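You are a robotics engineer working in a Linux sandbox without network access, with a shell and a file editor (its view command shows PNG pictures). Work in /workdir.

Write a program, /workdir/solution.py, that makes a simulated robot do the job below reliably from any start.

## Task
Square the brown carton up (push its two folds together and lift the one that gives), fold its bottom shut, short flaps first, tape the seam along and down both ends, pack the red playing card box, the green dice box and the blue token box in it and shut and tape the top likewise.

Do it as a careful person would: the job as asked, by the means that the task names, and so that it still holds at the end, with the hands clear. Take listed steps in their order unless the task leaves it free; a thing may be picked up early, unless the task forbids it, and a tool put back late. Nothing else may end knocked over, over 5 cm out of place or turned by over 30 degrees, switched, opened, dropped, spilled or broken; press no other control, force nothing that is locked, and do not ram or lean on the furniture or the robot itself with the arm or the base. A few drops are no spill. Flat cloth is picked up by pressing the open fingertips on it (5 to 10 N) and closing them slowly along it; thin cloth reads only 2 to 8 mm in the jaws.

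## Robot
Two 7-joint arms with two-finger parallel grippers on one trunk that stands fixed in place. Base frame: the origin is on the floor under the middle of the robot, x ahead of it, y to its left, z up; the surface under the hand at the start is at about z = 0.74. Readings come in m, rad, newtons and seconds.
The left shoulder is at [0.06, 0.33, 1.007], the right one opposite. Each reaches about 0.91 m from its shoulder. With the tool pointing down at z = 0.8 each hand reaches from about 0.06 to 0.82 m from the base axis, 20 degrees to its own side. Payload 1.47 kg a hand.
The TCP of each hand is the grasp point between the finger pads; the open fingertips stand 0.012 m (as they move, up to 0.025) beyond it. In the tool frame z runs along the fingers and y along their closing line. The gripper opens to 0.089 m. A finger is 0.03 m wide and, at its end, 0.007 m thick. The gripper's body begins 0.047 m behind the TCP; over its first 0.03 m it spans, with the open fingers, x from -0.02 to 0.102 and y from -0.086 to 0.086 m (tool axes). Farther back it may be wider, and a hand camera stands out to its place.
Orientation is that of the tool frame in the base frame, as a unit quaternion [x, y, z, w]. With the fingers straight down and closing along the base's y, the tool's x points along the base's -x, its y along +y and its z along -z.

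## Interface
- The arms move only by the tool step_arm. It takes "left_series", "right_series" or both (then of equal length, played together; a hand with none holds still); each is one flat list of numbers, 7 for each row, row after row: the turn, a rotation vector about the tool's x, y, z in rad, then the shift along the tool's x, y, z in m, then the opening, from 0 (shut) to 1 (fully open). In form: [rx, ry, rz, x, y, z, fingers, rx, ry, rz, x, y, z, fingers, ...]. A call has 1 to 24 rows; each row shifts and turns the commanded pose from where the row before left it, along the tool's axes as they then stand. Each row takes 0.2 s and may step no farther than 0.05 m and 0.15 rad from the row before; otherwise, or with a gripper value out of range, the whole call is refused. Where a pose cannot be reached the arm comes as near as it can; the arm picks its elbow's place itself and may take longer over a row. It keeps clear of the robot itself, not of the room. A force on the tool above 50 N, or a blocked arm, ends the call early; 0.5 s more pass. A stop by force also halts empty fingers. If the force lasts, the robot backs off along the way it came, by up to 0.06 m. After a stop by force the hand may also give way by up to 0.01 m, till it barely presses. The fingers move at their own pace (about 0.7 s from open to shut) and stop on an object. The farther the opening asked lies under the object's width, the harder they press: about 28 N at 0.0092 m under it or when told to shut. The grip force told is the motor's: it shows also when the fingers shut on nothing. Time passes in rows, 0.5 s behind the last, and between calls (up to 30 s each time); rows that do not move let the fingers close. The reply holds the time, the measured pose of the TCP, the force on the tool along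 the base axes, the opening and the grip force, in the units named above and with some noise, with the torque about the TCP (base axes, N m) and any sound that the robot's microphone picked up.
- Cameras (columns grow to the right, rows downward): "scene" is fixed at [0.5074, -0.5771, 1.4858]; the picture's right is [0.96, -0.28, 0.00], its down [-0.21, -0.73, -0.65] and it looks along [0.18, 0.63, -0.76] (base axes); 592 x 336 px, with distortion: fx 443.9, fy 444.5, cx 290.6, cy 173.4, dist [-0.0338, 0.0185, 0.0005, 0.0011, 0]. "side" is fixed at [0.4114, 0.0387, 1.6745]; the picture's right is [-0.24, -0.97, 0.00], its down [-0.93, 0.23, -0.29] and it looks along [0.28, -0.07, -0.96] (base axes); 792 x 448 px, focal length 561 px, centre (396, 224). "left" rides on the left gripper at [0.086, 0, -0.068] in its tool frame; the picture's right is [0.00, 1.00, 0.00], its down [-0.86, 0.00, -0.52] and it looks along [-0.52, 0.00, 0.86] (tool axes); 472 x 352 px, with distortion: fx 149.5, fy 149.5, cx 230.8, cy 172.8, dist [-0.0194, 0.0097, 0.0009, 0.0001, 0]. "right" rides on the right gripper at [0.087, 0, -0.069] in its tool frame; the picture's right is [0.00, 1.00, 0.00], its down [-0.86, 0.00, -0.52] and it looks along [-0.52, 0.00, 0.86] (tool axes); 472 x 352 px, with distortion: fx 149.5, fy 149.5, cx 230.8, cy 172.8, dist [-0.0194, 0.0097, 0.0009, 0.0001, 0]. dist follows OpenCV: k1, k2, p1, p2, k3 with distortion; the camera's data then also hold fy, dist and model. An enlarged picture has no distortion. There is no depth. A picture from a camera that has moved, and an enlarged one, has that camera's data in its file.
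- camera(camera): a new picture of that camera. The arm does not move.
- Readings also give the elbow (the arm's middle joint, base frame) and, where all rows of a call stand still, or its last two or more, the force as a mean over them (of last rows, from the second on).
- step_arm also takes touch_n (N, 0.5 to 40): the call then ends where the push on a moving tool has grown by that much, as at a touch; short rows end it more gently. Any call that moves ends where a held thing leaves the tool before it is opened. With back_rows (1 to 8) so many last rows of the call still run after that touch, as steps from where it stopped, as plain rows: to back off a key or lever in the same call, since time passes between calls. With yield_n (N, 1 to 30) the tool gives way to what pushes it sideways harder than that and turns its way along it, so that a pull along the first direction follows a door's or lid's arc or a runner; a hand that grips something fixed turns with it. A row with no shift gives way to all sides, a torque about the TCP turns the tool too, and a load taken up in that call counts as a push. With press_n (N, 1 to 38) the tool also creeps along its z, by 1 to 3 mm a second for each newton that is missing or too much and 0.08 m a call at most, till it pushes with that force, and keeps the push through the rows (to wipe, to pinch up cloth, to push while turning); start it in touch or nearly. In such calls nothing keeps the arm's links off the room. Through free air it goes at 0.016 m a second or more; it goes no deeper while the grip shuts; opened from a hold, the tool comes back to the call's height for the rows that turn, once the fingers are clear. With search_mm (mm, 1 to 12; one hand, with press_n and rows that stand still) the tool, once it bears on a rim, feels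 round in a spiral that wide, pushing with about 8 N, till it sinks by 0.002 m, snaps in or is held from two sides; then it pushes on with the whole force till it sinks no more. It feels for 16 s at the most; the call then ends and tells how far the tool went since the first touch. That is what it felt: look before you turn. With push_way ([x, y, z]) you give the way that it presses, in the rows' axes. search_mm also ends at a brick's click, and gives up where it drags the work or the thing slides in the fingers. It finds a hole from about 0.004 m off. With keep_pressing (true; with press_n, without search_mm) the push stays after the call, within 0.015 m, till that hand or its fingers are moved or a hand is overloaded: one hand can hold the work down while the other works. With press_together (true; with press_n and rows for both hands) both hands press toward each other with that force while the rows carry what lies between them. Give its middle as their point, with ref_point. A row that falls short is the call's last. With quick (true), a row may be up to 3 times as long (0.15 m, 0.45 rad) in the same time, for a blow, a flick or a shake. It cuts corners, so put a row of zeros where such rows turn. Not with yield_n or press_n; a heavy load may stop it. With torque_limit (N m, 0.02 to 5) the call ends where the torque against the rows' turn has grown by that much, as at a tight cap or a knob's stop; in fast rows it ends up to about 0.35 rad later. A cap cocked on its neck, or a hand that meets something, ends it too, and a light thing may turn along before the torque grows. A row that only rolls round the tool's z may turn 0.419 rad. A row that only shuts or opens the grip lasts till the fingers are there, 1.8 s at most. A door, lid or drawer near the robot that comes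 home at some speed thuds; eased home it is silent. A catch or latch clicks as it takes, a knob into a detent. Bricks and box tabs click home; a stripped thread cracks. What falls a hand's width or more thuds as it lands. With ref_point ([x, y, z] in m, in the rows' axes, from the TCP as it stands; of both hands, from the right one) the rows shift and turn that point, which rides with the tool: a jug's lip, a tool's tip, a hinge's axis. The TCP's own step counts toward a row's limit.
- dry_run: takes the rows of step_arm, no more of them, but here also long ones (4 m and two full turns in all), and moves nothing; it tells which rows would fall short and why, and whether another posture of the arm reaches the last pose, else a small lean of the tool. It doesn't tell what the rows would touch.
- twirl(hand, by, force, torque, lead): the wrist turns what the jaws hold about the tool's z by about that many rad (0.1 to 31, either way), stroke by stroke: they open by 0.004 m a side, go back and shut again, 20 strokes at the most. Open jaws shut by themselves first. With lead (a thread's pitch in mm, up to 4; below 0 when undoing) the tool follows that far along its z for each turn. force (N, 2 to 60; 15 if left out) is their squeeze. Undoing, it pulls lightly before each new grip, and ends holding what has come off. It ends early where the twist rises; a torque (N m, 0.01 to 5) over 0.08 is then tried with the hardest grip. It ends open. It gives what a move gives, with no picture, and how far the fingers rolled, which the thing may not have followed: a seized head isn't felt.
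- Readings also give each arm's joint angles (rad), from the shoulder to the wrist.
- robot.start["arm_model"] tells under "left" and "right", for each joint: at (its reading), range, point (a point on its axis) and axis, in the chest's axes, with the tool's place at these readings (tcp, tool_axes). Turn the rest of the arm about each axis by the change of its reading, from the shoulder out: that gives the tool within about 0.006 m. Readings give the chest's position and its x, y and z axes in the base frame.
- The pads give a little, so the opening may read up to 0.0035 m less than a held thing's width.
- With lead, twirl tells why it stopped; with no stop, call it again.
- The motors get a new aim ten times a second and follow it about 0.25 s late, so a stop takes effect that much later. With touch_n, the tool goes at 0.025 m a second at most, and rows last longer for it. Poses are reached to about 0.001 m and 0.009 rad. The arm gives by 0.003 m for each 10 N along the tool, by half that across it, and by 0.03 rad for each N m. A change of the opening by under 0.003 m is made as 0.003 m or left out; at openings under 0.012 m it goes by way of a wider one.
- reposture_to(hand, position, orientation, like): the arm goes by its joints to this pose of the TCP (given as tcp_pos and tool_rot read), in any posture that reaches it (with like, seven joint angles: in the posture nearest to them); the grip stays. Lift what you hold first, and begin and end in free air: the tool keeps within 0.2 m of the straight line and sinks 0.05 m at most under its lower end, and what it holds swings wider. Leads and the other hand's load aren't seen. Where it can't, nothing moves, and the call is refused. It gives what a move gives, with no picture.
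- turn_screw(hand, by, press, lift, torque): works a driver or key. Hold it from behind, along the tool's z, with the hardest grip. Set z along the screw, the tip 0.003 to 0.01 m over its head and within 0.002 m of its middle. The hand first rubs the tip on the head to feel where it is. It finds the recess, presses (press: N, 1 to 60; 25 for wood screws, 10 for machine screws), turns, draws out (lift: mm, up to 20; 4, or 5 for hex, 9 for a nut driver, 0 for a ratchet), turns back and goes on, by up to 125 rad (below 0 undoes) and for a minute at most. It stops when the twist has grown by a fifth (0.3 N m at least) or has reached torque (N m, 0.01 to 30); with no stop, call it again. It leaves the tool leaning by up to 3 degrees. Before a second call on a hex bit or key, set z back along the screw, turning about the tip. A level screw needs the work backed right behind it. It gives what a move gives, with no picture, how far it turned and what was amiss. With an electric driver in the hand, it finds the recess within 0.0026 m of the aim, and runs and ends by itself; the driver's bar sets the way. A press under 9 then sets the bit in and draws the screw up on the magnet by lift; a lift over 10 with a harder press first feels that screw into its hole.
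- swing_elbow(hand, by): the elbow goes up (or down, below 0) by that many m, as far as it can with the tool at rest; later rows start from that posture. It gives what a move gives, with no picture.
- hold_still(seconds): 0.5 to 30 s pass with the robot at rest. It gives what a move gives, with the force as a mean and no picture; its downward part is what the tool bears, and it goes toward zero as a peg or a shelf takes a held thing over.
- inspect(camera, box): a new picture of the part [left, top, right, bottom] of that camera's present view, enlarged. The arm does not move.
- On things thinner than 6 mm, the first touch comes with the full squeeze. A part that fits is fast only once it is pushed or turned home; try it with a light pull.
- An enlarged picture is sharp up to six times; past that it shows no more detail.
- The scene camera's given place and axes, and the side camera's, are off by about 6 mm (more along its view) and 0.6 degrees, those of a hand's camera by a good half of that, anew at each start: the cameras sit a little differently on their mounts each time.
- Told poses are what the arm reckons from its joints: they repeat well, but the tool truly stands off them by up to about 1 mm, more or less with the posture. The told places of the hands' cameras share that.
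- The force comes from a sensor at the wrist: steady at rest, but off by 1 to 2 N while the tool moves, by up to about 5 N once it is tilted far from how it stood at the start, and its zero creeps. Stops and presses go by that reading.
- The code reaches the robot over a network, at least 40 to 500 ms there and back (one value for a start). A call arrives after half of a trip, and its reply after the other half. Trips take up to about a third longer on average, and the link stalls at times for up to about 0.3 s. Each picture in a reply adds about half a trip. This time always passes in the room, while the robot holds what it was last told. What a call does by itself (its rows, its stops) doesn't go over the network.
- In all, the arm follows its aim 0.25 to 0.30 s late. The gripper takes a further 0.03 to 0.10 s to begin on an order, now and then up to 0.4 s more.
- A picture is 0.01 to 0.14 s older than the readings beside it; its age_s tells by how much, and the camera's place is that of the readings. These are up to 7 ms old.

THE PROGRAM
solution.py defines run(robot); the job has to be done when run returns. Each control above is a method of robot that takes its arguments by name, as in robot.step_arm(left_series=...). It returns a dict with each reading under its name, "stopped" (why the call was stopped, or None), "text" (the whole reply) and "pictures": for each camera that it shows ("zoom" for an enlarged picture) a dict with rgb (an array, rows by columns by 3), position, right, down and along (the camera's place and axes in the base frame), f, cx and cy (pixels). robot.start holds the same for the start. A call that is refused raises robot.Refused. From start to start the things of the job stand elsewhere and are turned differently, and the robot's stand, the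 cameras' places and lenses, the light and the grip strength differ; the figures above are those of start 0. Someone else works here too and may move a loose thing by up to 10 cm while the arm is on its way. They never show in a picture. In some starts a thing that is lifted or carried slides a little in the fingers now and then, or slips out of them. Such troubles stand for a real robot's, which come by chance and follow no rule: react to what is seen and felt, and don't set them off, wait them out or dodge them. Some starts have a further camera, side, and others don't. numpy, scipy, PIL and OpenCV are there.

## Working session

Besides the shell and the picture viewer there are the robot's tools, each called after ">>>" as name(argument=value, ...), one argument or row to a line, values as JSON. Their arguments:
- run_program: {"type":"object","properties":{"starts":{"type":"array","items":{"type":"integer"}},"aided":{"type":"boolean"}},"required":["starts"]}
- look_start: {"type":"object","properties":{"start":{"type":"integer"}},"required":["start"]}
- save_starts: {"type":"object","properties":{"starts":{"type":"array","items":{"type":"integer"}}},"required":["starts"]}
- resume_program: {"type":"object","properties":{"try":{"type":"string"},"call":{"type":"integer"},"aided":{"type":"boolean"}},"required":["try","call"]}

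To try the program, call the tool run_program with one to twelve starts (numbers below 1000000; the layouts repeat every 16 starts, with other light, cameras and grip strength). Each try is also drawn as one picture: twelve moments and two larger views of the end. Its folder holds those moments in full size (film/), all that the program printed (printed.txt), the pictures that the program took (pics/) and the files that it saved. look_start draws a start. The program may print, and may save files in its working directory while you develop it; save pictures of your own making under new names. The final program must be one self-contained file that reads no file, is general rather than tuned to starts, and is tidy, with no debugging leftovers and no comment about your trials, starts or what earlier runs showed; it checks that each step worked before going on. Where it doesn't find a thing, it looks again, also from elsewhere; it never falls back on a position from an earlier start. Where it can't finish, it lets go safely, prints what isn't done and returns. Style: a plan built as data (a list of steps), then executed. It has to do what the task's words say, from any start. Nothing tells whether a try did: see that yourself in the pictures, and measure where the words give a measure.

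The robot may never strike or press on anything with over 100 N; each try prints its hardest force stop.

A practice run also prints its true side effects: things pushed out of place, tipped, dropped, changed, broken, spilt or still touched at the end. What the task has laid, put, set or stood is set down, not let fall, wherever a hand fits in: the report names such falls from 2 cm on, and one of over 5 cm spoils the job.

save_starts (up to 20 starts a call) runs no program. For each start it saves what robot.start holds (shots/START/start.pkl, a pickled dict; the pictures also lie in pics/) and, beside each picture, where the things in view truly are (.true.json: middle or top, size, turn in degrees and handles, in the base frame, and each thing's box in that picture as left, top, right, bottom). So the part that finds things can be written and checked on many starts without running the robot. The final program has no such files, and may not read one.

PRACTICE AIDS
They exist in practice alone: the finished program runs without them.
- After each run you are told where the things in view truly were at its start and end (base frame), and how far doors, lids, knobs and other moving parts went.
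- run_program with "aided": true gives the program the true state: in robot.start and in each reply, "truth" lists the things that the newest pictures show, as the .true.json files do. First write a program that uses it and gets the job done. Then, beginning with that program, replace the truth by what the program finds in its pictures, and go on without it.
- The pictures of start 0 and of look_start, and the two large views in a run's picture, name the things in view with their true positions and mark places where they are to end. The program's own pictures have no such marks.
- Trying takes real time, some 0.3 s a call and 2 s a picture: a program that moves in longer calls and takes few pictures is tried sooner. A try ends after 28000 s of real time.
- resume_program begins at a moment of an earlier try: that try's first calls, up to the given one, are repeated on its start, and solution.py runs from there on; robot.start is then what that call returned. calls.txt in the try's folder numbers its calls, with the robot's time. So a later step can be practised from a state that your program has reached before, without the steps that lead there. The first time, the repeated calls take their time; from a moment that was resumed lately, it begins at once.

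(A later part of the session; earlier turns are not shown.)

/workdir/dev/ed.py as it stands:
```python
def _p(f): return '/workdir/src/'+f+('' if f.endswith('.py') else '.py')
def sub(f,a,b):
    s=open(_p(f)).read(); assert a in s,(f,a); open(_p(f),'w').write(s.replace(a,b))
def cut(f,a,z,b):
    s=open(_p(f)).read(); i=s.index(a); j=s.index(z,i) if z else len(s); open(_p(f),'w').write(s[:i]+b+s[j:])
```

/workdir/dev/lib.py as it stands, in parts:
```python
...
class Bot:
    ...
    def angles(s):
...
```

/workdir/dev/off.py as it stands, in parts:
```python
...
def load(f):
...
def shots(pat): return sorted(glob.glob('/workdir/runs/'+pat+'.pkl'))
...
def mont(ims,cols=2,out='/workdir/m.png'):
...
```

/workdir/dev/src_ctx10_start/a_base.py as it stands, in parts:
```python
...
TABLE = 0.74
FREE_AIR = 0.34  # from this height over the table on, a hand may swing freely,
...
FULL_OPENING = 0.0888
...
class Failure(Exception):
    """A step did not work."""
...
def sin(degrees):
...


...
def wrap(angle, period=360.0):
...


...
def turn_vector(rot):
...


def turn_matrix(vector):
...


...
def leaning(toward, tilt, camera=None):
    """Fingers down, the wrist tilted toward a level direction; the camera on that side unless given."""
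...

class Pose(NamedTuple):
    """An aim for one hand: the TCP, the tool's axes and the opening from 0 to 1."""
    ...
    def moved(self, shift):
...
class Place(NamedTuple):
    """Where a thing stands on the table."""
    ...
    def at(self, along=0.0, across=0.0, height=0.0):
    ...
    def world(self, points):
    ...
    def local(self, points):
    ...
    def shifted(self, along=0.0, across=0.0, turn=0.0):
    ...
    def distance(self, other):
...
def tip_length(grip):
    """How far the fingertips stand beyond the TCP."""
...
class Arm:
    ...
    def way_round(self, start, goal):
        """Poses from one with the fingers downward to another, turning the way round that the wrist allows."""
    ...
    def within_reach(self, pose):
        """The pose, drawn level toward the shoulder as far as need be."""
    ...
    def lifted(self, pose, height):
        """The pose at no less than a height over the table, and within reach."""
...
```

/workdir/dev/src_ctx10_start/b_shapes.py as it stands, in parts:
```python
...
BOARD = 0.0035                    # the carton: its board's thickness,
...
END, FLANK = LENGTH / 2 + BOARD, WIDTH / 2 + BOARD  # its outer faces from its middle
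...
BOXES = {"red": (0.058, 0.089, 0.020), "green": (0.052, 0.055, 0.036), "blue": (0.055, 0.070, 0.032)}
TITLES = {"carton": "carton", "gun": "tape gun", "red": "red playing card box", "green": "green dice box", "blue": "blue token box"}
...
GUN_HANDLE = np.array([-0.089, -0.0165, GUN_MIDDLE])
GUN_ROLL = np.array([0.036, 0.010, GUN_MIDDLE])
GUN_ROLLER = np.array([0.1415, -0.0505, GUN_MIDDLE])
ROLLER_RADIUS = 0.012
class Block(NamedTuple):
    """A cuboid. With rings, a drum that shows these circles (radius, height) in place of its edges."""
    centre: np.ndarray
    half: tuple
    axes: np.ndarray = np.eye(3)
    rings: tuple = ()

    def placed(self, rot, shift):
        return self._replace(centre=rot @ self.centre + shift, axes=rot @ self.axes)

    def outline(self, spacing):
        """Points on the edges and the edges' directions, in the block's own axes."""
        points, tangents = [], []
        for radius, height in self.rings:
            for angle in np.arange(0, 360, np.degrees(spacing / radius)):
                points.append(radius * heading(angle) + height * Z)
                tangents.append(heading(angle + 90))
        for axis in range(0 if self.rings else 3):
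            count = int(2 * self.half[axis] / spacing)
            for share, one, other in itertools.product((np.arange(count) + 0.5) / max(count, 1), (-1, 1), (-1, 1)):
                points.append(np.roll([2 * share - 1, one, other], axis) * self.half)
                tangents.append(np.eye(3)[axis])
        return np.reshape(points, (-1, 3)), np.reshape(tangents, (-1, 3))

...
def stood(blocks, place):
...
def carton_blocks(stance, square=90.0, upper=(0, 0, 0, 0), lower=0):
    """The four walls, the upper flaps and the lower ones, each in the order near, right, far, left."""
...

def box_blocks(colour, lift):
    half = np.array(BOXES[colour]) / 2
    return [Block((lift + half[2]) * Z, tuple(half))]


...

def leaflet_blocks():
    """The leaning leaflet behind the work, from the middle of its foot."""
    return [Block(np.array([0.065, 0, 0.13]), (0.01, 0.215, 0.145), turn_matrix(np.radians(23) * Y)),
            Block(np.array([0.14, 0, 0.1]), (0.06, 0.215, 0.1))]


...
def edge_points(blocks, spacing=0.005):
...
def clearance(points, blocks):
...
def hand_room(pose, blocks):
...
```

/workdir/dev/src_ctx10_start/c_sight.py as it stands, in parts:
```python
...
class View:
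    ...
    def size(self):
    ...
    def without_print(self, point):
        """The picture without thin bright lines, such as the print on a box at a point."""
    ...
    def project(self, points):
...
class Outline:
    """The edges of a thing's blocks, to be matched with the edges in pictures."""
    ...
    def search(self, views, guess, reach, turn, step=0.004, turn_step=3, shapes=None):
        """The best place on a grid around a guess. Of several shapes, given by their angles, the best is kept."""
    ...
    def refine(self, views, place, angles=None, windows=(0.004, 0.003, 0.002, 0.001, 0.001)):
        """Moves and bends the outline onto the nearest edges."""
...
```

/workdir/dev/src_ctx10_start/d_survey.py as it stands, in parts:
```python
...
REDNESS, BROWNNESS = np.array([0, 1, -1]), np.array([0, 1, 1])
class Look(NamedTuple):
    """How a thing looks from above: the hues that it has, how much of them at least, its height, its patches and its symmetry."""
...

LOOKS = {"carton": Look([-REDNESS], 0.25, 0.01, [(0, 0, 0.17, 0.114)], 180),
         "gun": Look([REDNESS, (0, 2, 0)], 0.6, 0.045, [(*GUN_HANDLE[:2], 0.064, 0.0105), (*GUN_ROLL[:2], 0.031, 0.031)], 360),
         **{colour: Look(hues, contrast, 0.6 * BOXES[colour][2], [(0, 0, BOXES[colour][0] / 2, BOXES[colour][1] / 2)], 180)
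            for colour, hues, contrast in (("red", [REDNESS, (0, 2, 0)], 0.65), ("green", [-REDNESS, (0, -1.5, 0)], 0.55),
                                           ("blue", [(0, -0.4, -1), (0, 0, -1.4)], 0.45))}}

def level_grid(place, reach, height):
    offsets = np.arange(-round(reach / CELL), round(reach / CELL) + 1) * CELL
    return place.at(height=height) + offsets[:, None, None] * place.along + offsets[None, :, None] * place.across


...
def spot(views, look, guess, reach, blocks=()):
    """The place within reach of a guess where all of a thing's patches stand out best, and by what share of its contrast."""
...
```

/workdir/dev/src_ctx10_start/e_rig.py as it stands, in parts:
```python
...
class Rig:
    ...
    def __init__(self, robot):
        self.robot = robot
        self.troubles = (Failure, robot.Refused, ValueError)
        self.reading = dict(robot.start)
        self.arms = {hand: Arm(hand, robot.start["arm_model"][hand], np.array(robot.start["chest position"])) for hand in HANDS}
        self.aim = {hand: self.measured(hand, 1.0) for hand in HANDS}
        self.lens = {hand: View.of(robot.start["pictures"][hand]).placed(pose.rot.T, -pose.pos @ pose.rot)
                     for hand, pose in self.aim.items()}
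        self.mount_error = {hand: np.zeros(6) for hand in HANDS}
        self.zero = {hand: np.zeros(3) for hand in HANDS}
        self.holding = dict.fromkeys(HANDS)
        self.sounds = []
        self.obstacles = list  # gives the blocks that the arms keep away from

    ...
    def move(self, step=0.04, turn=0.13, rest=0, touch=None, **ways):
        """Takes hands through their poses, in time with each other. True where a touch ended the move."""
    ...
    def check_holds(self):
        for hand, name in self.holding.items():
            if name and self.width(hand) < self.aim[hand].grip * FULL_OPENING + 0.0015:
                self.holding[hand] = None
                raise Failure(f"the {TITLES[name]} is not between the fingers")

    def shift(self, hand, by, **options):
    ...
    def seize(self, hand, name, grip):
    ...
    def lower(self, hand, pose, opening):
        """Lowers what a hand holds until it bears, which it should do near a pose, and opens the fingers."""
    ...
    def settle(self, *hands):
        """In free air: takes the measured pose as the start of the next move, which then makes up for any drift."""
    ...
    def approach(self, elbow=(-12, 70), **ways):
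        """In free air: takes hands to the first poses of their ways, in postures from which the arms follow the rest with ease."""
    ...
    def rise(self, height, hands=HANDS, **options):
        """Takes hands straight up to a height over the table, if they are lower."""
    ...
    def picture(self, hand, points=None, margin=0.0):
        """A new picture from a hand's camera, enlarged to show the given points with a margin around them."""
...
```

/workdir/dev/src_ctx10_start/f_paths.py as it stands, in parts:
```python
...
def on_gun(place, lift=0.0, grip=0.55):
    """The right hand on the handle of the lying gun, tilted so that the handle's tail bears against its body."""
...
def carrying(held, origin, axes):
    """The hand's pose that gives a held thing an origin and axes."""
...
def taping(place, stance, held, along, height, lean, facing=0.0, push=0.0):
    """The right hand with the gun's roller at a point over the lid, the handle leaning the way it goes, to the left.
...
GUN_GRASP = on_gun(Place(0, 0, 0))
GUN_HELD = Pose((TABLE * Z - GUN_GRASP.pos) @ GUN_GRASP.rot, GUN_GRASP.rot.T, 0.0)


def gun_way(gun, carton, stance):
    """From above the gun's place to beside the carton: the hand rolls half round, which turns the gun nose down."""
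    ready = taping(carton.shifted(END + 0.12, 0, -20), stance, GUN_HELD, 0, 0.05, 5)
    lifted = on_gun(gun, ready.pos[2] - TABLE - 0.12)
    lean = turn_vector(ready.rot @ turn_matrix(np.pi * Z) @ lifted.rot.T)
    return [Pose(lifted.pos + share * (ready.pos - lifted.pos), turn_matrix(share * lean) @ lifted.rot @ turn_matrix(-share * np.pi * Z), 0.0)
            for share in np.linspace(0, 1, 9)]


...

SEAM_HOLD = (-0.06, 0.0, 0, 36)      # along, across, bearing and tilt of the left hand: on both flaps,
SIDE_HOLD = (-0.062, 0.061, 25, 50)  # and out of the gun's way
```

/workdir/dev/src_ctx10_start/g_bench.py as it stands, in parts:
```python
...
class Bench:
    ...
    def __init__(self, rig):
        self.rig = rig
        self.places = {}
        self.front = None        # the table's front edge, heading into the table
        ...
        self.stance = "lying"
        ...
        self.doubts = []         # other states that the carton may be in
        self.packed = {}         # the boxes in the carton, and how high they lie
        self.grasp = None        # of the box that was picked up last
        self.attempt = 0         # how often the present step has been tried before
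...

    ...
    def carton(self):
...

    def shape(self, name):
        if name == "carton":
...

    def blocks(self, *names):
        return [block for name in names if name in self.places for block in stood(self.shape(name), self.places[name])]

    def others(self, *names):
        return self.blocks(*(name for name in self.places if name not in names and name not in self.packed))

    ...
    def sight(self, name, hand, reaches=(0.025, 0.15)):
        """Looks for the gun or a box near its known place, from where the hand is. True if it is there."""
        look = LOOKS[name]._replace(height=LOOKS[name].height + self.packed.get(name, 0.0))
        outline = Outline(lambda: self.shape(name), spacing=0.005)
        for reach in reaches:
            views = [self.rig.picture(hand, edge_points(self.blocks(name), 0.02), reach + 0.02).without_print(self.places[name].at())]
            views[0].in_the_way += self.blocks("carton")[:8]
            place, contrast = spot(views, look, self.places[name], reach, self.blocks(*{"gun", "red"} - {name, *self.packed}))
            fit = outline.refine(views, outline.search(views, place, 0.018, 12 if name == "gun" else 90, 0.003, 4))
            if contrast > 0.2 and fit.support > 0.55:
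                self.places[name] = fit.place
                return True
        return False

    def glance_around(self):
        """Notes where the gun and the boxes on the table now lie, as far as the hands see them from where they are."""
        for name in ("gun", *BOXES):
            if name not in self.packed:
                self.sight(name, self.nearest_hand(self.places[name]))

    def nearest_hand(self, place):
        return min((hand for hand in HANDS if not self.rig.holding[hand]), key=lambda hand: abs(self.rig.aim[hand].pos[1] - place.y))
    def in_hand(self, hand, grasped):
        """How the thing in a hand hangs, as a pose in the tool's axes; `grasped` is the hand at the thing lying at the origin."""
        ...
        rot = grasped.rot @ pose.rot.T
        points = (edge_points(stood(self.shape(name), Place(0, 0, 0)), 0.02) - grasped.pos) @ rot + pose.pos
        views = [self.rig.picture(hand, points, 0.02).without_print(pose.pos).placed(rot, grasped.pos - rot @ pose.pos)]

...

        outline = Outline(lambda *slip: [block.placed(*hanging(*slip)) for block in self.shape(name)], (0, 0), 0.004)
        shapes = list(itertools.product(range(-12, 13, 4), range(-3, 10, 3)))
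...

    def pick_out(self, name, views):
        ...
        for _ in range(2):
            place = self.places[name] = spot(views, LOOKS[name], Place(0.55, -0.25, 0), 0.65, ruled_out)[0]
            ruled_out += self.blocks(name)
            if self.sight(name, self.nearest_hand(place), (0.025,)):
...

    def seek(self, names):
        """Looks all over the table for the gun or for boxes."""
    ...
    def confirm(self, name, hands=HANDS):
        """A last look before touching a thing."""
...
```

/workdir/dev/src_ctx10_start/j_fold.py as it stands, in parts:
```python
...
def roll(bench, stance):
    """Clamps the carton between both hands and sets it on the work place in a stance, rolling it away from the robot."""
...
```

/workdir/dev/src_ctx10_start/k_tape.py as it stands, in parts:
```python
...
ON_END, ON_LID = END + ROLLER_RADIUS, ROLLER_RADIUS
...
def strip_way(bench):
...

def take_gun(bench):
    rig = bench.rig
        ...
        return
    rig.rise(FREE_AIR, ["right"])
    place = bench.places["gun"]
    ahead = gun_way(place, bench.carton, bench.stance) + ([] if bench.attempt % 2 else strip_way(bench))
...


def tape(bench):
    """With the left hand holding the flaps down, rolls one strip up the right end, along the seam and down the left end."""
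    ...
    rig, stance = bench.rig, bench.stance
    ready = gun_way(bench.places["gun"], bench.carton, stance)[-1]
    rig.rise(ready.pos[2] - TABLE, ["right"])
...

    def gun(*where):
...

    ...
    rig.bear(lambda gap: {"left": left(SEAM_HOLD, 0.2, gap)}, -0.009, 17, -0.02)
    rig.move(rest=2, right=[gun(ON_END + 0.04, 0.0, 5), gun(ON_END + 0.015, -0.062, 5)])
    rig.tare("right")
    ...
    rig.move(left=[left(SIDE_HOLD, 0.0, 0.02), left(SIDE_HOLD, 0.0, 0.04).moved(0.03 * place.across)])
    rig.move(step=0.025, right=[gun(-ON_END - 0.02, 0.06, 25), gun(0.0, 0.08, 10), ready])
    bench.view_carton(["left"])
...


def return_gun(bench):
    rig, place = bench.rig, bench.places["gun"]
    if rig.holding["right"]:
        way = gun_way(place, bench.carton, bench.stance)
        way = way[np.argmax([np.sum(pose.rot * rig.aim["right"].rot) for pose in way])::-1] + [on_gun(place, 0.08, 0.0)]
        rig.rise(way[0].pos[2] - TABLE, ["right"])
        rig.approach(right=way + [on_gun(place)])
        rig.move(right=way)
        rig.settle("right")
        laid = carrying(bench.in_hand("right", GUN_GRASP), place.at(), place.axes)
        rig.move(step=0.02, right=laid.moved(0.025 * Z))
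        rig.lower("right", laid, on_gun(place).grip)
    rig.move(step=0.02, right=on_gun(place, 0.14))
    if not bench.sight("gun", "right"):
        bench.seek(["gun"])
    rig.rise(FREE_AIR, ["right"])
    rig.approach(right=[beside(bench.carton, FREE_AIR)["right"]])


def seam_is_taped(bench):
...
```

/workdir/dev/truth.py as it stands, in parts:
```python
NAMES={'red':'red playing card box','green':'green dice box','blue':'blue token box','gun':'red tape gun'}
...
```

```bash
cd /workdir/dev; cat > t_flip.py <<'E'
from off import *
ims=[]
for f in shots('059_start10/shot_01[23][049]_gun')[1:]:
    d=load(f); v=d['views'][0]; T=d['T'].get(NAMES['gun']); print(f[-16:],T and {k:T[k] for k in T if k not in('box','name')})
    if not T: continue
    p=Place(*T['centre'][:2],T['yaw']); g,n=np.meshgrid(np.arange(-.18,.18,.0005),np.arange(.09,-.09,-.0005))
    P=p.world(np.dstack([g,n,0*g+.058])); px=v.project(P.reshape(-1,3)).reshape(*g.shape,2).astype(np.float32)
    im=cv2.remap(np.ascontiguousarray(v.rgb[...,::-1]).astype(np.uint8),px[...,0],px[...,1],cv2.INTER_LINEAR)
    for x in range(-16,17,4): cv2.putText(im,str(x),(360+x*20-6,12),0,.4,(0,255,255)); [cv2.circle(im,(360+x*20,180-y*20),1,(0,255,0),-1) for y in range(-8,9,2)]
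    ims.append(im)
mont(ims[:4],2)
E
python t_flip.py; sed -n 1,223p ../src/c_sight.py | sed -n '/^class View/,/^def corrected/p' | head -190
```

```text
hot_0129_gun.pkl {'centre': [0.474, -0.738, 0.769], 'size': [0.307, 0.125, 0.058], 'yaw': 101.0, 'tilt': 176, 'foot_top_z': [0.733, 0.804], 'handles': [[0.475, -0.833, 0.766]]}
hot_0130_gun.pkl {'centre': [0.477, -0.738, 0.769], 'size': [0.307, 0.125, 0.058], 'yaw': 101.0, 'tilt': 178, 'foot_top_z': [0.734, 0.803], 'handles': [[0.477, -0.833, 0.766]]}
hot_0134_gun.pkl None
hot_0139_gun.pkl {'centre': [0.474, -0.737, 0.769], 'size': [0.307, 0.125, 0.058], 'yaw': 101.0, 'tilt': 177, 'foot_top_z': [0.734, 0.804], 'handles': [[0.475, -0.832, 0.766]]}
class View:
    """A picture, the geometry of the camera that took it, and the blocks that stood in its way."""

    def __init__(self, rgb, position, axes, focal, centre, in_the_way=()):
        self.rgb = rgb
        self.position = np.asarray(position, float)
        self.axes = np.asarray(axes, float)
        self.focal = focal
        self.centre = np.asarray(centre, float)
        self.in_the_way = list(in_the_way)

    @classmethod
    def of(cls, picture):
        return cls(picture["rgb"], picture["position"], [picture[key] for key in ("right", "down", "along")],
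                   picture["f"], (picture["cx"] - 0.5, picture["cy"] - 0.5))

    @property
    def size(self):
        return np.array(self.rgb.shape[1::-1])

    def placed(self, rot, shift):
        return View(self.rgb, rot @ self.position + shift, self.axes @ rot.T, self.focal, self.centre,
                    [block.placed(rot, shift) for block in self.in_the_way])

    def without_print(self, point):
        """The picture without thin bright lines, such as the print on a box at a point."""
        width = 2 * int(0.0014 * self.scale(point) + 1) + 1
        rgb = cv2.morphologyEx(np.uint8(self.rgb), cv2.MORPH_OPEN, cv2.getStructuringElement(cv2.MORPH_ELLIPSE, (width, width)))
        return View(rgb, self.position, self.axes, self.focal, self.centre, self.in_the_way)

    def project(self, points):
        local = (np.asarray(points) - self.position) @ self.axes.T
        return self.centre + self.focal * local[..., :2] / np.maximum(local[..., 2:], 1e-3)

    def scale(self, point):
        return self.focal / np.linalg.norm(point - self.position)

    def shows(self, points, blocks=()):
        pixels = self.project(points)
        seen = np.all((pixels > 2) & (pixels < self.size - 3), -1)
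        for block in (*self.in_the_way, *blocks):
            seen &= ~block.hides(points, self.position)
        return seen

    @cached_property
    def tones(self):
        """Brightness, red against green, and green against blue, all as logarithms."""
        red, green, blue = np.log(cv2.GaussianBlur(np.float32(self.rgb), (0, 0), 0.7) + 10).transpose(2, 0, 1)
        return np.dstack([(red + 2 * green + blue) / 4, red - green, green - blue])

    @cached_property
    def unhidden(self):
        """One for the pixels that show none of the blocks in the way, zero for the others."""
        pixels = np.stack(np.meshgrid(*(np.arange(1, side, 4) for side in self.size)), -1)
        rays = np.dstack([(pixels - self.centre) / self.focal, np.ones(pixels.shape[:2])]) @ self.axes
        free = np.ones(pixels.shape[:2], np.float32)
        for block in self.in_the_way:
            free[block.hides(self.position + rays, self.position)] = 0
        return cv2.resize(cv2.erode(free, None), self.rgb.shape[1::-1])

    def tones_at(self, points):
        return sample(self.tones, self.project(points))

    def edge_maps(self, blur):
        """For each of twelve directions, how near each pixel is to an edge that runs across it."""
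        tones = cv2.GaussianBlur(self.tones * EDGE_WEIGHTS, (0, 0), 0.8)
        right, down = cv2.Scharr(tones, -1, 1, 0) / 32, cv2.Scharr(tones, -1, 0, 1) / 32
        slopes = [np.linalg.norm(right * np.float32(cos(a)) + down * np.float32(sin(a)), axis=-1) for a in range(0, 180, 15)]
        disc = cv2.getStructuringElement(cv2.MORPH_ELLIPSE, (2 * int(blur) + 1,) * 2)
        maps = [np.maximum(slope - 1.5 * slopes[index - 6], 0) for index, slope in enumerate(slopes)]
        maps = [cv2.GaussianBlur(cv2.dilate(edge / (edge + 0.03), disc), (0, 0), blur / 2 + 0.5) for edge in maps]
        return np.array([edge - cv2.GaussianBlur(edge, (0, 0), 4 * blur + 8) / 2 - 0.08 for edge in maps]) * self.unhidden


EDGE_WEIGHTS = np.float32([1.0, 2.0, 1.0])


def sample(image, pixels):
    flat = np.float32(pixels).reshape(len(pixels), -1, 2)
    return cv2.remap(image, flat, None, cv2.INTER_LINEAR, borderMode=cv2.BORDER_REPLICATE).reshape(*pixels.shape[:-1], -1)


class Fit(NamedTuple):
    """A thing as it was found: its place, the angles that give its shape, and how much of its outline was there."""
    place: Place
    angles: np.ndarray
    support: float


class Outline:
    """The edges of a thing's blocks, to be matched with the edges in pictures."""

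    def __init__(self, build, angles=(), spacing=0.008):
        self.build = build
        self.angles = np.array(angles, float)
        outlines = [block.outline(spacing) for block in build(*angles)]
        self.owner = np.concatenate([[index] * len(points) for index, (points, _) in enumerate(outlines)]).astype(int)
        self.points, self.tangents = (np.concatenate(part) for part in zip(*outlines))

    def placed(self, place, angles):
        """The blocks, the points and the edges' directions in the base frame."""
        blocks = stood(self.build(*angles), place)
        centres, axes = (np.array([getattr(block, part) for block in blocks])[self.owner] for part in ("centre", "axes"))
        return blocks, centres + np.einsum("nij,nj->ni", axes, self.points), np.einsum("nij,nj->ni", axes, self.tangents)

    def scores(self, views, maps, place, angles, shifts):
        """How well the outline lies on edges, for each of some shifts."""
        blocks, points, tangents = self.placed(place, angles)
        scores = np.zeros(len(shifts))
        for view, edges in zip(views, maps):
            own = ~np.any([block.hides(points, view.position) for block in blocks], 0)
            normals = edge_normals(view, points[own], tangents[own])
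            bins = np.round(np.degrees(np.arctan2(normals[:, 1], normals[:, 0])) / 15).astype(int) % 12
            pixels = np.round(view.project(points[own] + shifts[:, None])).astype(int)
            inside = np.all((pixels >= 0) & (pixels < view.size), -1)
            column, row = np.clip(pixels, 0, view.size - 1).transpose(2, 0, 1)
            scores += (edges[bins, row, column] * inside).sum(1)
        return scores

    def search(self, views, guess, reach, turn, step=0.004, turn_step=3, shapes=None):
        """The best place on a grid around a guess. Of several shapes, given by their angles, the best is kept."""
        offsets = np.arange(-reach, reach + step / 2, step)
        shifts = np.array([(x, y, 0) for x in offsets for y in offsets])
        maps = [view.edge_maps(step / 2 * view.scale(guess.at())) for view in views]
        found = []
        for angles, yaw in itertools.product(shapes or [self.angles], guess.yaw + np.arange(-turn, turn + turn_step / 2, turn_step)):
            scores = self.scores(views, maps, guess._replace(yaw=yaw), angles, shifts)
            x, y, _ = shifts[scores.argmax()]
            found.append((scores.max(), Place(guess.x + x, guess.y + y, yaw), tuple(angles)))
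        _, place, self.angles = max(found)
        return place

    def bend(self, views, place, choices):
        """The best angles, tried one at a time from the choices for each."""
        maps = [view.edge_maps(0.002 * view.scale(place.at())) for view in views]
        angles = list(self.angles)
        for index, values in choices.items():
            angles[index] = max(values, key=lambda value: self.scores(
                views, maps, place, angles[:index] + [value] + angles[index + 1:], np.zeros((1, 3)))[0])
        return angles

    def matches(self, view, place, angles, window):
        """Which points are in view, and for those the nearest clear edge: its pixel, normal and weight."""
        blocks, points, tangents = self.placed(place, angles)
        seen = np.flatnonzero(view.shows(points, blocks))
        if not len(seen):
            return seen, np.zeros((0, 2)), np.zeros((0, 2)), np.zeros(0)
        pixels, normals = view.project(points[seen]), edge_normals(view, points[seen], tangents[seen])
        spread = max(1.5, window * view.scale(place.at()))
        offsets = np.arange(-np.ceil(2 * spread) - 1, np.ceil(2 * spread) + 1.1, 0.5)
        lines = pixels[:, None] + offsets[:, None] * normals[:, None]
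        tones = sum(sample(view.tones, lines + side * normals[:, None, ::-1] * (1, -1)) for side in (-1.5, 0, 1.5)) / 3
        slope = np.linalg.norm((tones[:, 2:] - tones[:, :-2]) * EDGE_WEIGHTS, axis=-1)
        before, here, after = slope[:, :-2], slope[:, 1:-1], slope[:, 2:]
        clear = (here >= before) * (here > after) * here ** 2 / (here ** 2 + 0.04 ** 2) * here ** 0.25
        pick = np.arange(len(seen)), (clear * np.exp(-(offsets[2:-2] / spread) ** 2 / 2)).argmax(1)
        peak = 0.25 * (after[pick] - before[pick]) / np.maximum(2 * here[pick] - before[pick] - after[pick], 1e-6)
        found = offsets[2:-2][pick[1]] + np.clip(peak, -0.25, 0.25)
        return seen, pixels + found[:, None] * normals, normals, (clear[pick] > 0) * here[pick] ** 2 / (here[pick] ** 2 + 0.03 ** 2)

    def refine(self, views, place, angles=None, windows=(0.004, 0.003, 0.002, 0.001, 0.001)):
        """Moves and bends the outline onto the nearest edges."""
        state = np.r_[place, self.angles if angles is None else angles]
        units = np.r_[0.001, 0.001, 0.5, np.ones(len(state) - 3)]
        for window in windows:
            matched = [self.matches(view, Place(*state[:3]), state[3:], window) for view in views]

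            def misses(change):
                trial = state + change * units
                points = self.placed(Place(*trial[:3]), trial[3:])[1]
                return np.concatenate([((view.project(points[seen]) - pixels) * normals).sum(1)
                                       for view, (seen, pixels, normals, _) in zip(views, matched)])

            weights = np.concatenate([match[3] for match in matched])
            miss = misses(0)
            slopes = np.array([misses(change) - miss for change in np.eye(len(state))]).T
            change = np.zeros(len(state))
            for scale in (4, 2, 1, 1):
                trust = weights / (1 + ((miss + slopes @ change) / scale) ** 2)
                change = -np.linalg.solve(slopes.T @ (slopes * trust[:, None]) + 0.05 * np.eye(len(state)), slopes.T @ (trust * miss))
            state = state + change * units
        close = np.abs(miss + slopes @ change) < max(1.5, 0.001 * views[0].scale(place.at()))
        support = np.sum(weights * close) / max(len(weights), 30)
        return Fit(Place(*state[:3]), state[3:], support)


def edge_normals(view, points, tangents):
    along = view.project(points + 0.001 * tangents) - view.project(points)
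    return along[:, ::-1] * (1, -1) / (np.linalg.norm(along, axis=1, keepdims=True) + 1e-9)
```

View /workdir/m.png

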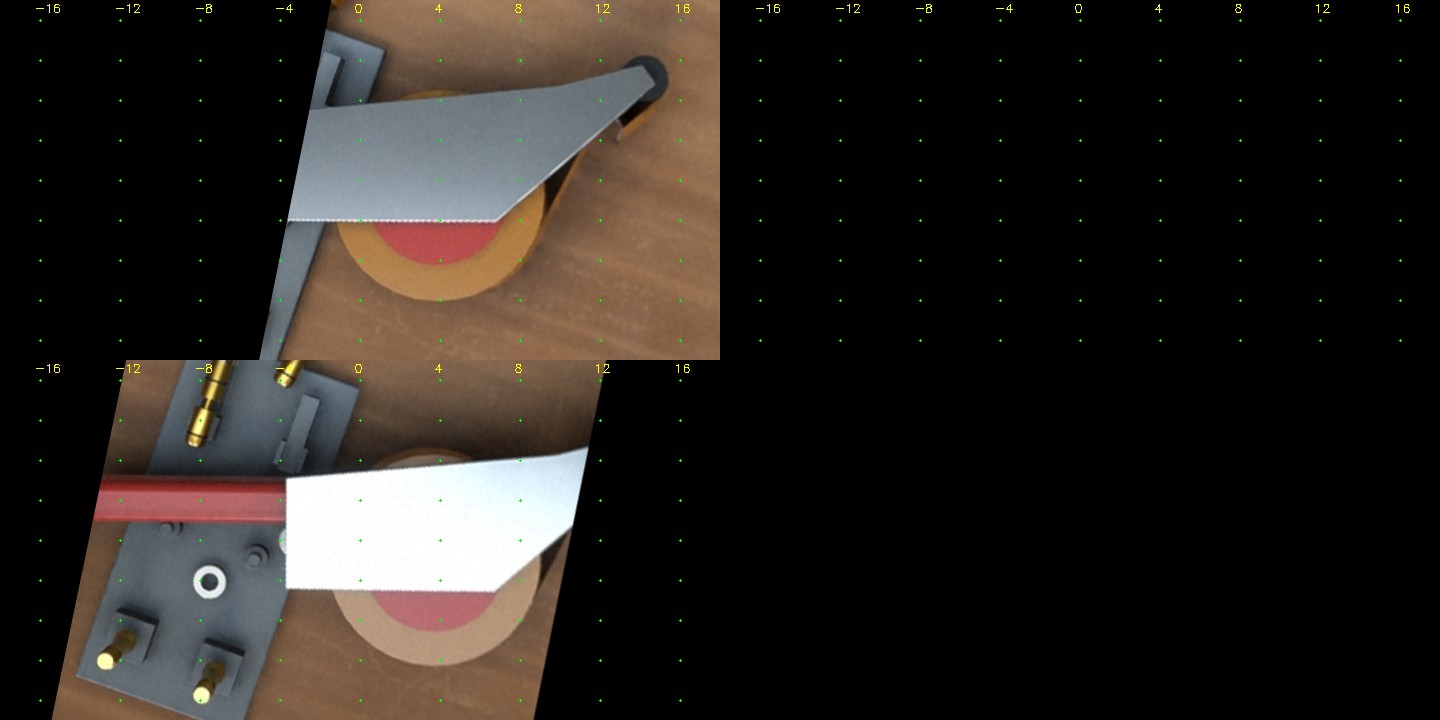

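```bash
cd /workdir/src; grep -n "LOOKS\|BOXES\|packed\|others(\|box_blocks\|gun_blocks\|rings" h_room.py i_flat.py j_fold.py c_sight.py ../dev/fake.py ../dev/harness.py | cut -c1-190; sed -n 1,48p i_flat.py
```

```text
h_room.py:22:    things = [(edge_points(bench.blocks(name), 0.012), *((0.01, box_cost) if name in BOXES else (0.005, np.inf)))
h_room.py:23:              for name in bench.places if name != "carton" and name not in bench.packed]
h_room.py:55:    """Where the standing carton is best folded, taped and packed."""
i_flat.py:10:        place, contrast = spot(views, LOOKS["carton"], Place(0.55, -0.2, 0), 0.35)
i_flat.py:32:    views = bench.seek(["gun", *BOXES])
i_flat.py:35:    bench.leftmost = max(bench.front.local(bench.places[name].at())[1] for name in BOXES)
j_fold.py:33:    gap = rig.bear(partial(hands, 0, 0), -0.004, 8 + 2 * len(bench.packed), -0.016).mean()
../dev/fake.py:47:    l=L[n]; b=Bench(Rig(Fake())); b.front=Place(*l['front']); b.places={k:Place(*l[k]) for k in('leaflet','gun','carton',*BOXES)}
../dev/fake.py:48:    b.places['carton']=b.carton._replace(yaw=wrap(b.carton.yaw+90)-90); b.leftmost=max(b.front.local(b.places[k].at())[1] for k in BOXES); return b
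../dev/fake.py:75:            g=on_gun(Place(0,0,0)); gp=(edge_points(stood(gun_blocks(),Place(0,0,0)),.02)-g.pos)@g.rot@e['pose'].rot.T+e['pose'].pos; pts=np.r_[pts,gp]
../dev/fake.py:79:            if k in b.packed or k==b.rig.holding[h] or k=='gun' and 'gun' in e['w'] or k in cur.arguments or 'slide_box' in e['w'] and k in BOXES: continue
../dev/harness.py:60:        bench,first,COUNT[0],tr=pickle.load(open(f,'rb')); bench=rich(bench); bench.rig.robot=robot; bench.rig.troubles=(Failure,robot.Refused); bench.packed=bench.packe
../dev/harness.py:86:            c=p.pos+p.rot@(r.pos+r.rot@((GUN_MIDDLE if name=='gun' else BOXES[name][2]/2)*Z))


# ---------------------------------------------------------------------------- steps: from flat to square

def find_carton(bench):
    """Finds the flat carton. Three views of it from each hand then tell how the cameras sit on their mounts."""
    rig, shots = bench.rig, []
    coarse, fine = (Outline(lambda: bench.shape("carton"), spacing=spacing) for spacing in (0.012, 0.008))
    for views in bench.overviews():
        place, contrast = spot(views, LOOKS["carton"], Place(0.55, -0.2, 0), 0.35)
        fit = coarse.refine(views, coarse.search(views, place, 0.04, 180, 0.008, 4))
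        if contrast > 0.15 and fit.support > 0.35:
            break
    else:
        raise Failure("the carton is not to be seen")
    flat = bench.places["carton"] = fit.place._replace(yaw=wrap(fit.place.yaw + 90) - 90)
    for turn, height in ((125, 0.32), (85, 0.2), (40, 0.32)):
        poses = {}
        for hand, arm in rig.arms.items():
            pos = np.array([min(flat.x, 0.55), flat.y - 0.13 * SIDE[hand], TABLE + height])
            poses[hand] = arm.within_reach(Pose(pos, tool_axes(-Z, heading(yaw_of(pos - arm.shoulder) - SIDE[hand] * turn)), 1.0))
        rig.move(**poses)
        for hand in HANDS:
            view = rig.picture(hand, edge_points(bench.blocks("carton"), 0.03), 0.02)
            shots.append((hand, rig.measured(hand), view, fine.refine([view], coarse.search([view], flat, 0.02, 6))))
    if any(fit.support < 0.4 or fit.place.distance(flat) > 0.016 for *_, fit in shots):
        raise Failure("the views of the carton do not agree")
    rig.mount_error = mount_errors(shots, fine)


def find_the_rest(bench):
    views = bench.seek(["gun", *BOXES])
    bench.front = border(views, Place(0.2, -0.25, 0), 0.4, 0.7, 0, 1)[0]
    bench.places["leaflet"] = border(views, bench.front.shifted(0.28), 0.35, 0.42, 0.35, -1)[0]
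    bench.leftmost = max(bench.front.local(bench.places[name].at())[1] for name in BOXES)


def make_room(bench):
    """Slides the flat carton under two fingertips to where both hands have room and reach to square it."""
    rig, cost = bench.rig, squaring_cost(bench)
    goal = cheapest(cost, Place(0.5, -0.25, -90), 0.18, 24)
    for _ in range(6):
        flat = bench.view_carton()
        if cost(flat) < cost(goal) + 1 or flat.distance(goal) < 0.006 and abs(flat.yaw - goal.yaw) < 3:
            return
        route = sliding_route(bench, goal)
        spots = sliding_spots(bench, route)
        rig.approach(**series([on_flat(rig, flat, spots, 0.14)] + [on_flat(rig, place, spots, 0) for place in route]))
```

```bash
cd /workdir/dev; cat > e1.py <<'E'
from ed import *
# shapes
sub('b_shapes','    rings: tuple = ()\n','    rings: tuple = None\n')
sub('b_shapes','for radius, height in self.rings:','for radius, height in self.rings or ():')
sub('b_shapes','range(0 if self.rings else 3)','range(3 if self.rings is None else 0)')
sub('b_shapes','A cuboid. With rings, a drum that shows these circles (radius, height) in place of its edges.','A cuboid. Where rings are given, it shows these circles (radius, height) in place of its edges.')
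cut('b_shapes','def box_blocks','def leaflet_blocks','''def box_size(colour, tipped):
    return BOXES[colour][::-1] if tipped else BOXES[colour]


def box_blocks(size, floor):
    return [Block((floor + size[2] / 2) * Z, tuple(np.array(size) / 2))]


def gun_blocks(tipped=False):
    """The handle, the roll and the roller; if the gun lies on its wrong side, also the plate that then hides half of the roll."""
    blocks = [Block(GUN_HANDLE, (0.064, 0.0102, 0.013)),
              Block(GUN_ROLL, (0.042, 0.042, 0.024), rings=((0.054, 0.024), (0.036, 0.024))),
              Block(GUN_ROLLER, (0.009, 0.009, 0.025), rings=((ROLLER_RADIUS, 0.025),))]
    plate = Block(np.array([0.031, 0.012, 0.056]), (0.068, 0.032, 0.002), rings=())
    return [block._replace(centre=block.centre * (1, -1, 1)) for block in blocks] + [plate] if tipped else blocks


''')
cut('d_survey','LOOKS = {','def level_grid','''HUES = {"carton": ([-REDNESS], 0.25), "gun": ([REDNESS, (0, 2, 0)], 0.6), "red": ([REDNESS, (0, 2, 0)], 0.65),
        "green": ([-REDNESS, (0, -1.5, 0)], 0.55), "blue": ([(0, -0.4, -1), (0, 0, -1.4)], 0.45)}
FLAT_LOOK = Look(*HUES["carton"], 0.01, [(0, 0, 0.17, 0.114)], 180)
GUN_PATCHES = {False: [(*GUN_HANDLE[:2], 0.064, 0.0105), (*GUN_ROLL[:2], 0.031, 0.031)],
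               True: [(-0.095, -GUN_HANDLE[1], 0.058, 0.0105), (0.037, -0.031, 0.022, 0.009)]}


def look_of(name, tipped, floor=0.0):
    if name == "gun":
        return Look(*HUES[name], 0.045, GUN_PATCHES[tipped], 360)
    length, width, height = box_size(name, tipped)
    return Look(*HUES[name], floor + 0.6 * height, [(0, 0, length / 2, width / 2)], 180)


''')
sub('i_flat','LOOKS["carton"]','FLAT_LOOK')
# rig
sub('e_rig','        self.sounds = []\n','        self.lost = set()      # what has left the fingers unasked and is not yet set right\n        self.sounds = []\n')
sub('e_rig','''                self.holding[hand] = None
                raise Failure(f"the {TITLES[name]} is not between''','''                self.holding[hand] = None
                self.lost.add(name)
                raise Failure(f"the {TITLES[name]} is not between''')
# bench
sub('g_bench','''        self.packed = {}         # the boxes in the carton, and how high they lie
''','''        self.packed = []         # the boxes that are done
        self.tipped = {}         # for a thing that has fallen, whether it lies on another side
        self.home = None         # the place that the gun was taken from
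''')
cut('g_bench','    def shape(self, name):','    def blocks(','''    def holds(self, place):
        """Whether a place lies in the open carton."""
        return self.stance == "upright" and all(abs(self.carton.local(place.at())[:2]) < (END, FLANK))

    def floor(self, name, place):
        """The height of what a thing rests on at a place: the table, the carton's bottom or the red box in it."""
        if not self.holds(place):
            return 0.0
        return BOARD + (0.0 if name == "red" or clearance(place.at(height=0.01), self.blocks("red")) > 0 else BOXES["red"][2])

    def shape_at(self, name, place, tipped):
        return gun_blocks(tipped) if name == "gun" else box_blocks(box_size(name, tipped), self.floor(name, place))

    def shape(self, name):
        if name == "carton":
            return carton_blocks(self.stance, self.angles[0], self.angles[1:], self.lower)
        return leaflet_blocks() if name == "leaflet" else self.shape_at(name, self.places[name], self.tipped.get(name))

    def sides(self, name):
        """Whether a thing may be lying as it should, and whether tipped."""
        return (False, True) if name in self.rig.lost else (False,)

''')
sub('g_bench',' if name not in names and name not in self.packed))',' if name not in names))')
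cut('g_bench','        look = LOOKS[name]._replace','    def glance_around','''        for reach in reaches:
            known, found = self.places[name], []
            views = [self.rig.picture(hand, edge_points(self.blocks(name), 0.02), reach + 0.02).without_print(known.at())]
            views[0].in_the_way += self.blocks("carton")[:8]
            for tipped in self.sides(name):
                look = look_of(name, tipped, self.floor(name, known))
                place, contrast = spot(views, look, known, reach, self.blocks(*{"gun", "red"} - {name, *self.packed}))
                outline = Outline(partial(self.shape_at, name, place, tipped), spacing=0.005)
                fit = outline.refine(views, outline.search(views, place, 0.018, 12 if name == "gun" else 90, 0.003, 4))
                if contrast > 0.2 and fit.support > 0.55:
                    found.append((fit.support - 0.05 * tipped, fit.place, tipped))
            if found:
                _, self.places[name], self.tipped[name] = max(found)
                return True
        return False

''')
sub('g_bench','''        points = (edge_points(stood(self.shape(name), Place(0, 0, 0)), 0.02)''','''        shape = self.shape_at(name, Place(0, 0, 0), self.tipped[name])
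        points = (edge_points(stood(shape, Place(0, 0, 0)), 0.02)''')
sub('g_bench','for block in self.shape(name)], (0, 0)','for block in shape], (0, 0)')
sub('g_bench','''            place = self.places[name] = spot(views, LOOKS[name], Place(0.55, -0.25, 0), 0.65, ruled_out)[0]
''','''            spots = [spot(views, look_of(name, tipped), Place(0.55, -0.25, 0), 0.65, ruled_out) for tipped in self.sides(name)]
            place = self.places[name] = max(spots, key=itemgetter(1))[0]
''')
# paths
cut('f_paths','def gun_way','SEAM_HOLD = ','''GUN_POINTS = edge_points(gun_blocks() + [block._replace(axes=-np.eye(3)) for block in gun_blocks()], 0.015) @ GUN_HELD.rot.T + GUN_HELD.pos


def gun_way(gun, carton, around):
    """From the gun's place to beside the carton, as low as the blocks around allow: the hand rolls half round, which turns the gun nose down."""
    start, ready = on_gun(gun), taping(carton.shifted(END + 0.145, 0, -20), "upright", GUN_HELD, 0, 0, 5)
    lean = turn_vector(ready.rot @ turn_matrix(np.pi * Z) @ start.rot.T)
    way = []
    for share in np.linspace(0, 1, 9):
        pose = Pose(start.pos + share * (ready.pos - start.pos), turn_matrix(share * lean) @ start.rot @ turn_matrix(-share * np.pi * Z), 0.0)
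        points = GUN_POINTS @ pose.rot.T + pose.pos
        lift = TABLE + 0.06 - points[:, 2].min()
        while lift < 0.25 and min(clearance(points + lift * Z, around), hand_room(pose.moved(lift * Z), around)) < 0.03:
            lift += 0.02
        way.append(pose.moved(lift * Z))
    return way


def on_tail(place, side, raised_by, tilt, grip=0.0):
    """The hand on the tail of the gun's handle, which is raised by an angle about the nose; `side` is -1 for a gun on its wrong side."""
    tail = turn_matrix(np.radians(raised_by) * place.across) @ (-0.277 * place.along + 0.027 * Z)
    return Pose(place.at(0.152, side * GUN_HANDLE[1], 0.004) + tail, leaning(-place.along, tilt, side * place.along), grip)


class Grasp(NamedTuple):
    """How a hand holds a box: which way its fingers close, its tilt about that line, how far off the middle, and its turn in the carton."""
    hand: str
    size: tuple
    turn: float
    tilt: float
    offset: float
    turn_inside: float

    def pose(self, place, lift=0.0, margin=0.0):
        """The hand at a box that stands `lift` above the table, with a margin between each finger and the box."""
        place = place.shifted(turn=self.turn)
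        grip = min((self.size[int(self.turn) // 90 % 2] + 2 * margin) / FULL_OPENING, 1.0)
        rot = leaning(place.across, self.tilt)
        tips = place.at(0, self.offset, lift + max(self.size[2] - 0.016, 0.005 + 0.015 * abs(sin(self.tilt))))
        return Pose(tips - rot[:, 2] * tip_length(0.63), rot, grip)


''')
sub('f_paths','GUN_GRASP.rot.T, 0.0)\n\n\nGUN_POINTS','GUN_GRASP.rot.T, 0.0)\nGUN_POINTS')
# tape
cut('k_tape','def take_gun','def tape(','''def way_to_carton(bench):
    return gun_way(bench.places["gun"], bench.carton, bench.others("gun"))


def seize_handle(bench, pose):
    rig = bench.rig
    rig.move(right=pose.moved(0.07 * Z))
    rig.settle("right")
    bench.confirm("gun", ["right"])
    if rig.move(step=0.01, touch=10, right=pose):
        raise Failure("the hand meets something above the handle")
    rig.seize("right", "gun", 0.0)
    if abs(rig.width("right") - 0.022) > 0.004:
        rig.holding["right"] = None
        raise Failure("it is not the handle that is between the fingers")


def fetch_gun(bench):
    """Lifts the fallen gun by its tail till it hangs, turns it, and lays it down at its home on its right side."""
    rig, arm, side = bench.rig, bench.rig.arms["right"], -1 if bench.tipped["gun"] else 1

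    def lifting(angle, grip=0.0):
        return on_tail(bench.places["gun"], side, angle, 0, grip)

    rig.approach(right=[arm.lifted(lifting(0, 0.45), 0.22), lifting(0), arm.within_reach(lifting(90))])
    if not bench.sight("gun", "right"):
        raise Failure("the tape gun is not where it was")
    seize_handle(bench, lifting(0, 0.45))
    rig.move(step=0.012, right=[arm.within_reach(lifting(angle)) for angle in range(15, 91, 15)])
    laying = [on_tail(bench.home.shifted(-0.06), 1, angle, 46) for angle in range(90, 0, -15)]
    passing = np.linspace(rig.aim["right"].pos, laying[0].pos) * (1, 1, 0) + (TABLE + 0.08) * Z
    height = 0.37 if clearance(passing, bench.blocks("carton")) > 0.12 else 0.33 + bench.top
    rig.rise(height, ["right"], step=0.015)
    rig.move(step=0.02, turn=0.08, right=arm.way_round(rig.aim["right"], arm.lifted(laying[0], height)))
    rig.move(step=0.015, right=laying[0].moved(0.03 * Z))
    rig.move(step=0.004, touch=2, right=laying[0])
    slack = rig.aim["right"].pos - laying[0].pos
    rig.move(step=0.008, right=[pose.moved(slack) for pose in laying])
    rig.lower("right", on_tail(bench.home, 1, 0, 46), 0.55)
    rig.move(step=0.02, right=on_gun(bench.home, 0.14))


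def recover_gun(bench):
    """If the gun has left the fingers, sees to it that it lies at its home again."""
    for _ in range(3):
        if "gun" not in bench.rig.lost:
            return
        if not bench.sight("gun", "right"):
            bench.seek(["gun"])
        place = bench.places["gun"]
        if bench.tipped["gun"] or place.distance(bench.home) > 0.03 or abs(wrap(place.yaw - bench.home.yaw)) > 18:
            fetch_gun(bench)
        else:
            return
    raise Failure("the tape gun does not lie at its home")


def take_gun(bench):
    rig = bench.rig
    if rig.holding["right"]:
        return
    recover_gun(bench)
    rig.rise(FREE_AIR, ["right"])
    place = bench.places["gun"]
    rig.approach(right=[on_gun(place, 0.28), on_gun(place), *way_to_carton(bench), *([] if bench.attempt % 2 else strip_way(bench))])
    rig.move(right=on_gun(place, 0.14))
    if not bench.sight("gun", "right"):
        bench.seek(["gun"])
        raise Failure("the tape gun is not where it was")
    if "gun" not in rig.lost:
        bench.home = bench.places["gun"]
    seize_handle(bench, on_gun(bench.places["gun"]))
    rig.shift("right", 0.06 * Z, step=0.006)
    rig.move(right=way_to_carton(bench))


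''')
sub('k_tape','ready = gun_way(bench.places["gun"], bench.carton, stance)[-1]','ready = way_to_carton(bench)[-1]')
sub('k_tape','right=[gun(ON_END + 0.04, 0.0, 5), gun(','right=[gun(ON_END + 0.05, -0.03, 5), gun(')
sub('k_tape','gun(0.0, 0.08, 10), ready])','gun(0.0, 0.06, 10), gun(ON_END + 0.09, 0.04, 5), ready])')
cut('k_tape','def return_gun','    rig.rise(FREE_AIR, ["right"])\n    rig.approach(right=[beside','''def return_gun(bench):
    rig, place = bench.rig, bench.home
    if rig.holding["right"]:
        bench.places["gun"] = place
        way = way_to_carton(bench)
        way = way[np.argmax([np.sum(pose.rot * rig.aim["right"].rot) for pose in way])::-1]
        rig.rise(way[0].pos[2] - TABLE, ["right"])
        rig.approach(right=way + [on_gun(place)])
        rig.move(right=way)
        rig.settle("right")
        laid = carrying(bench.in_hand("right", GUN_GRASP), place.at(), place.axes)
        rig.move(step=0.02, right=laid.moved(0.025 * Z))
        rig.lower("right", laid, on_gun(place).grip)
        rig.move(step=0.02, right=on_gun(place, 0.14))
    if "gun" in rig.lost:
        recover_gun(bench)
    elif not bench.sight("gun", "right"):
        bench.seek(["gun"])
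''')
E
python e1.py; grep -n "def tape" -A12 ../src/k_tape.py
```

```text
97:def tape(bench):
98-    """With the left hand holding the flaps down, rolls one strip up the right end, along the seam and down the left end."""
99-    take_gun(bench)
100-    rig, stance = bench.rig, bench.stance
101-    ready = way_to_carton(bench)[-1]
102-    rig.rise(ready.pos[2] - TABLE, ["right"])
103-    rig.approach((-5, 65), right=[ready, *strip_way(bench)])
104-    place = bench.view_carton(["left"])
105-    held = bench.in_hand("right", GUN_GRASP)
106-    push = ROLLER_FORCE
107-
108-    def gun(*where):
109-        return taping(place, stance, held, *where)
```

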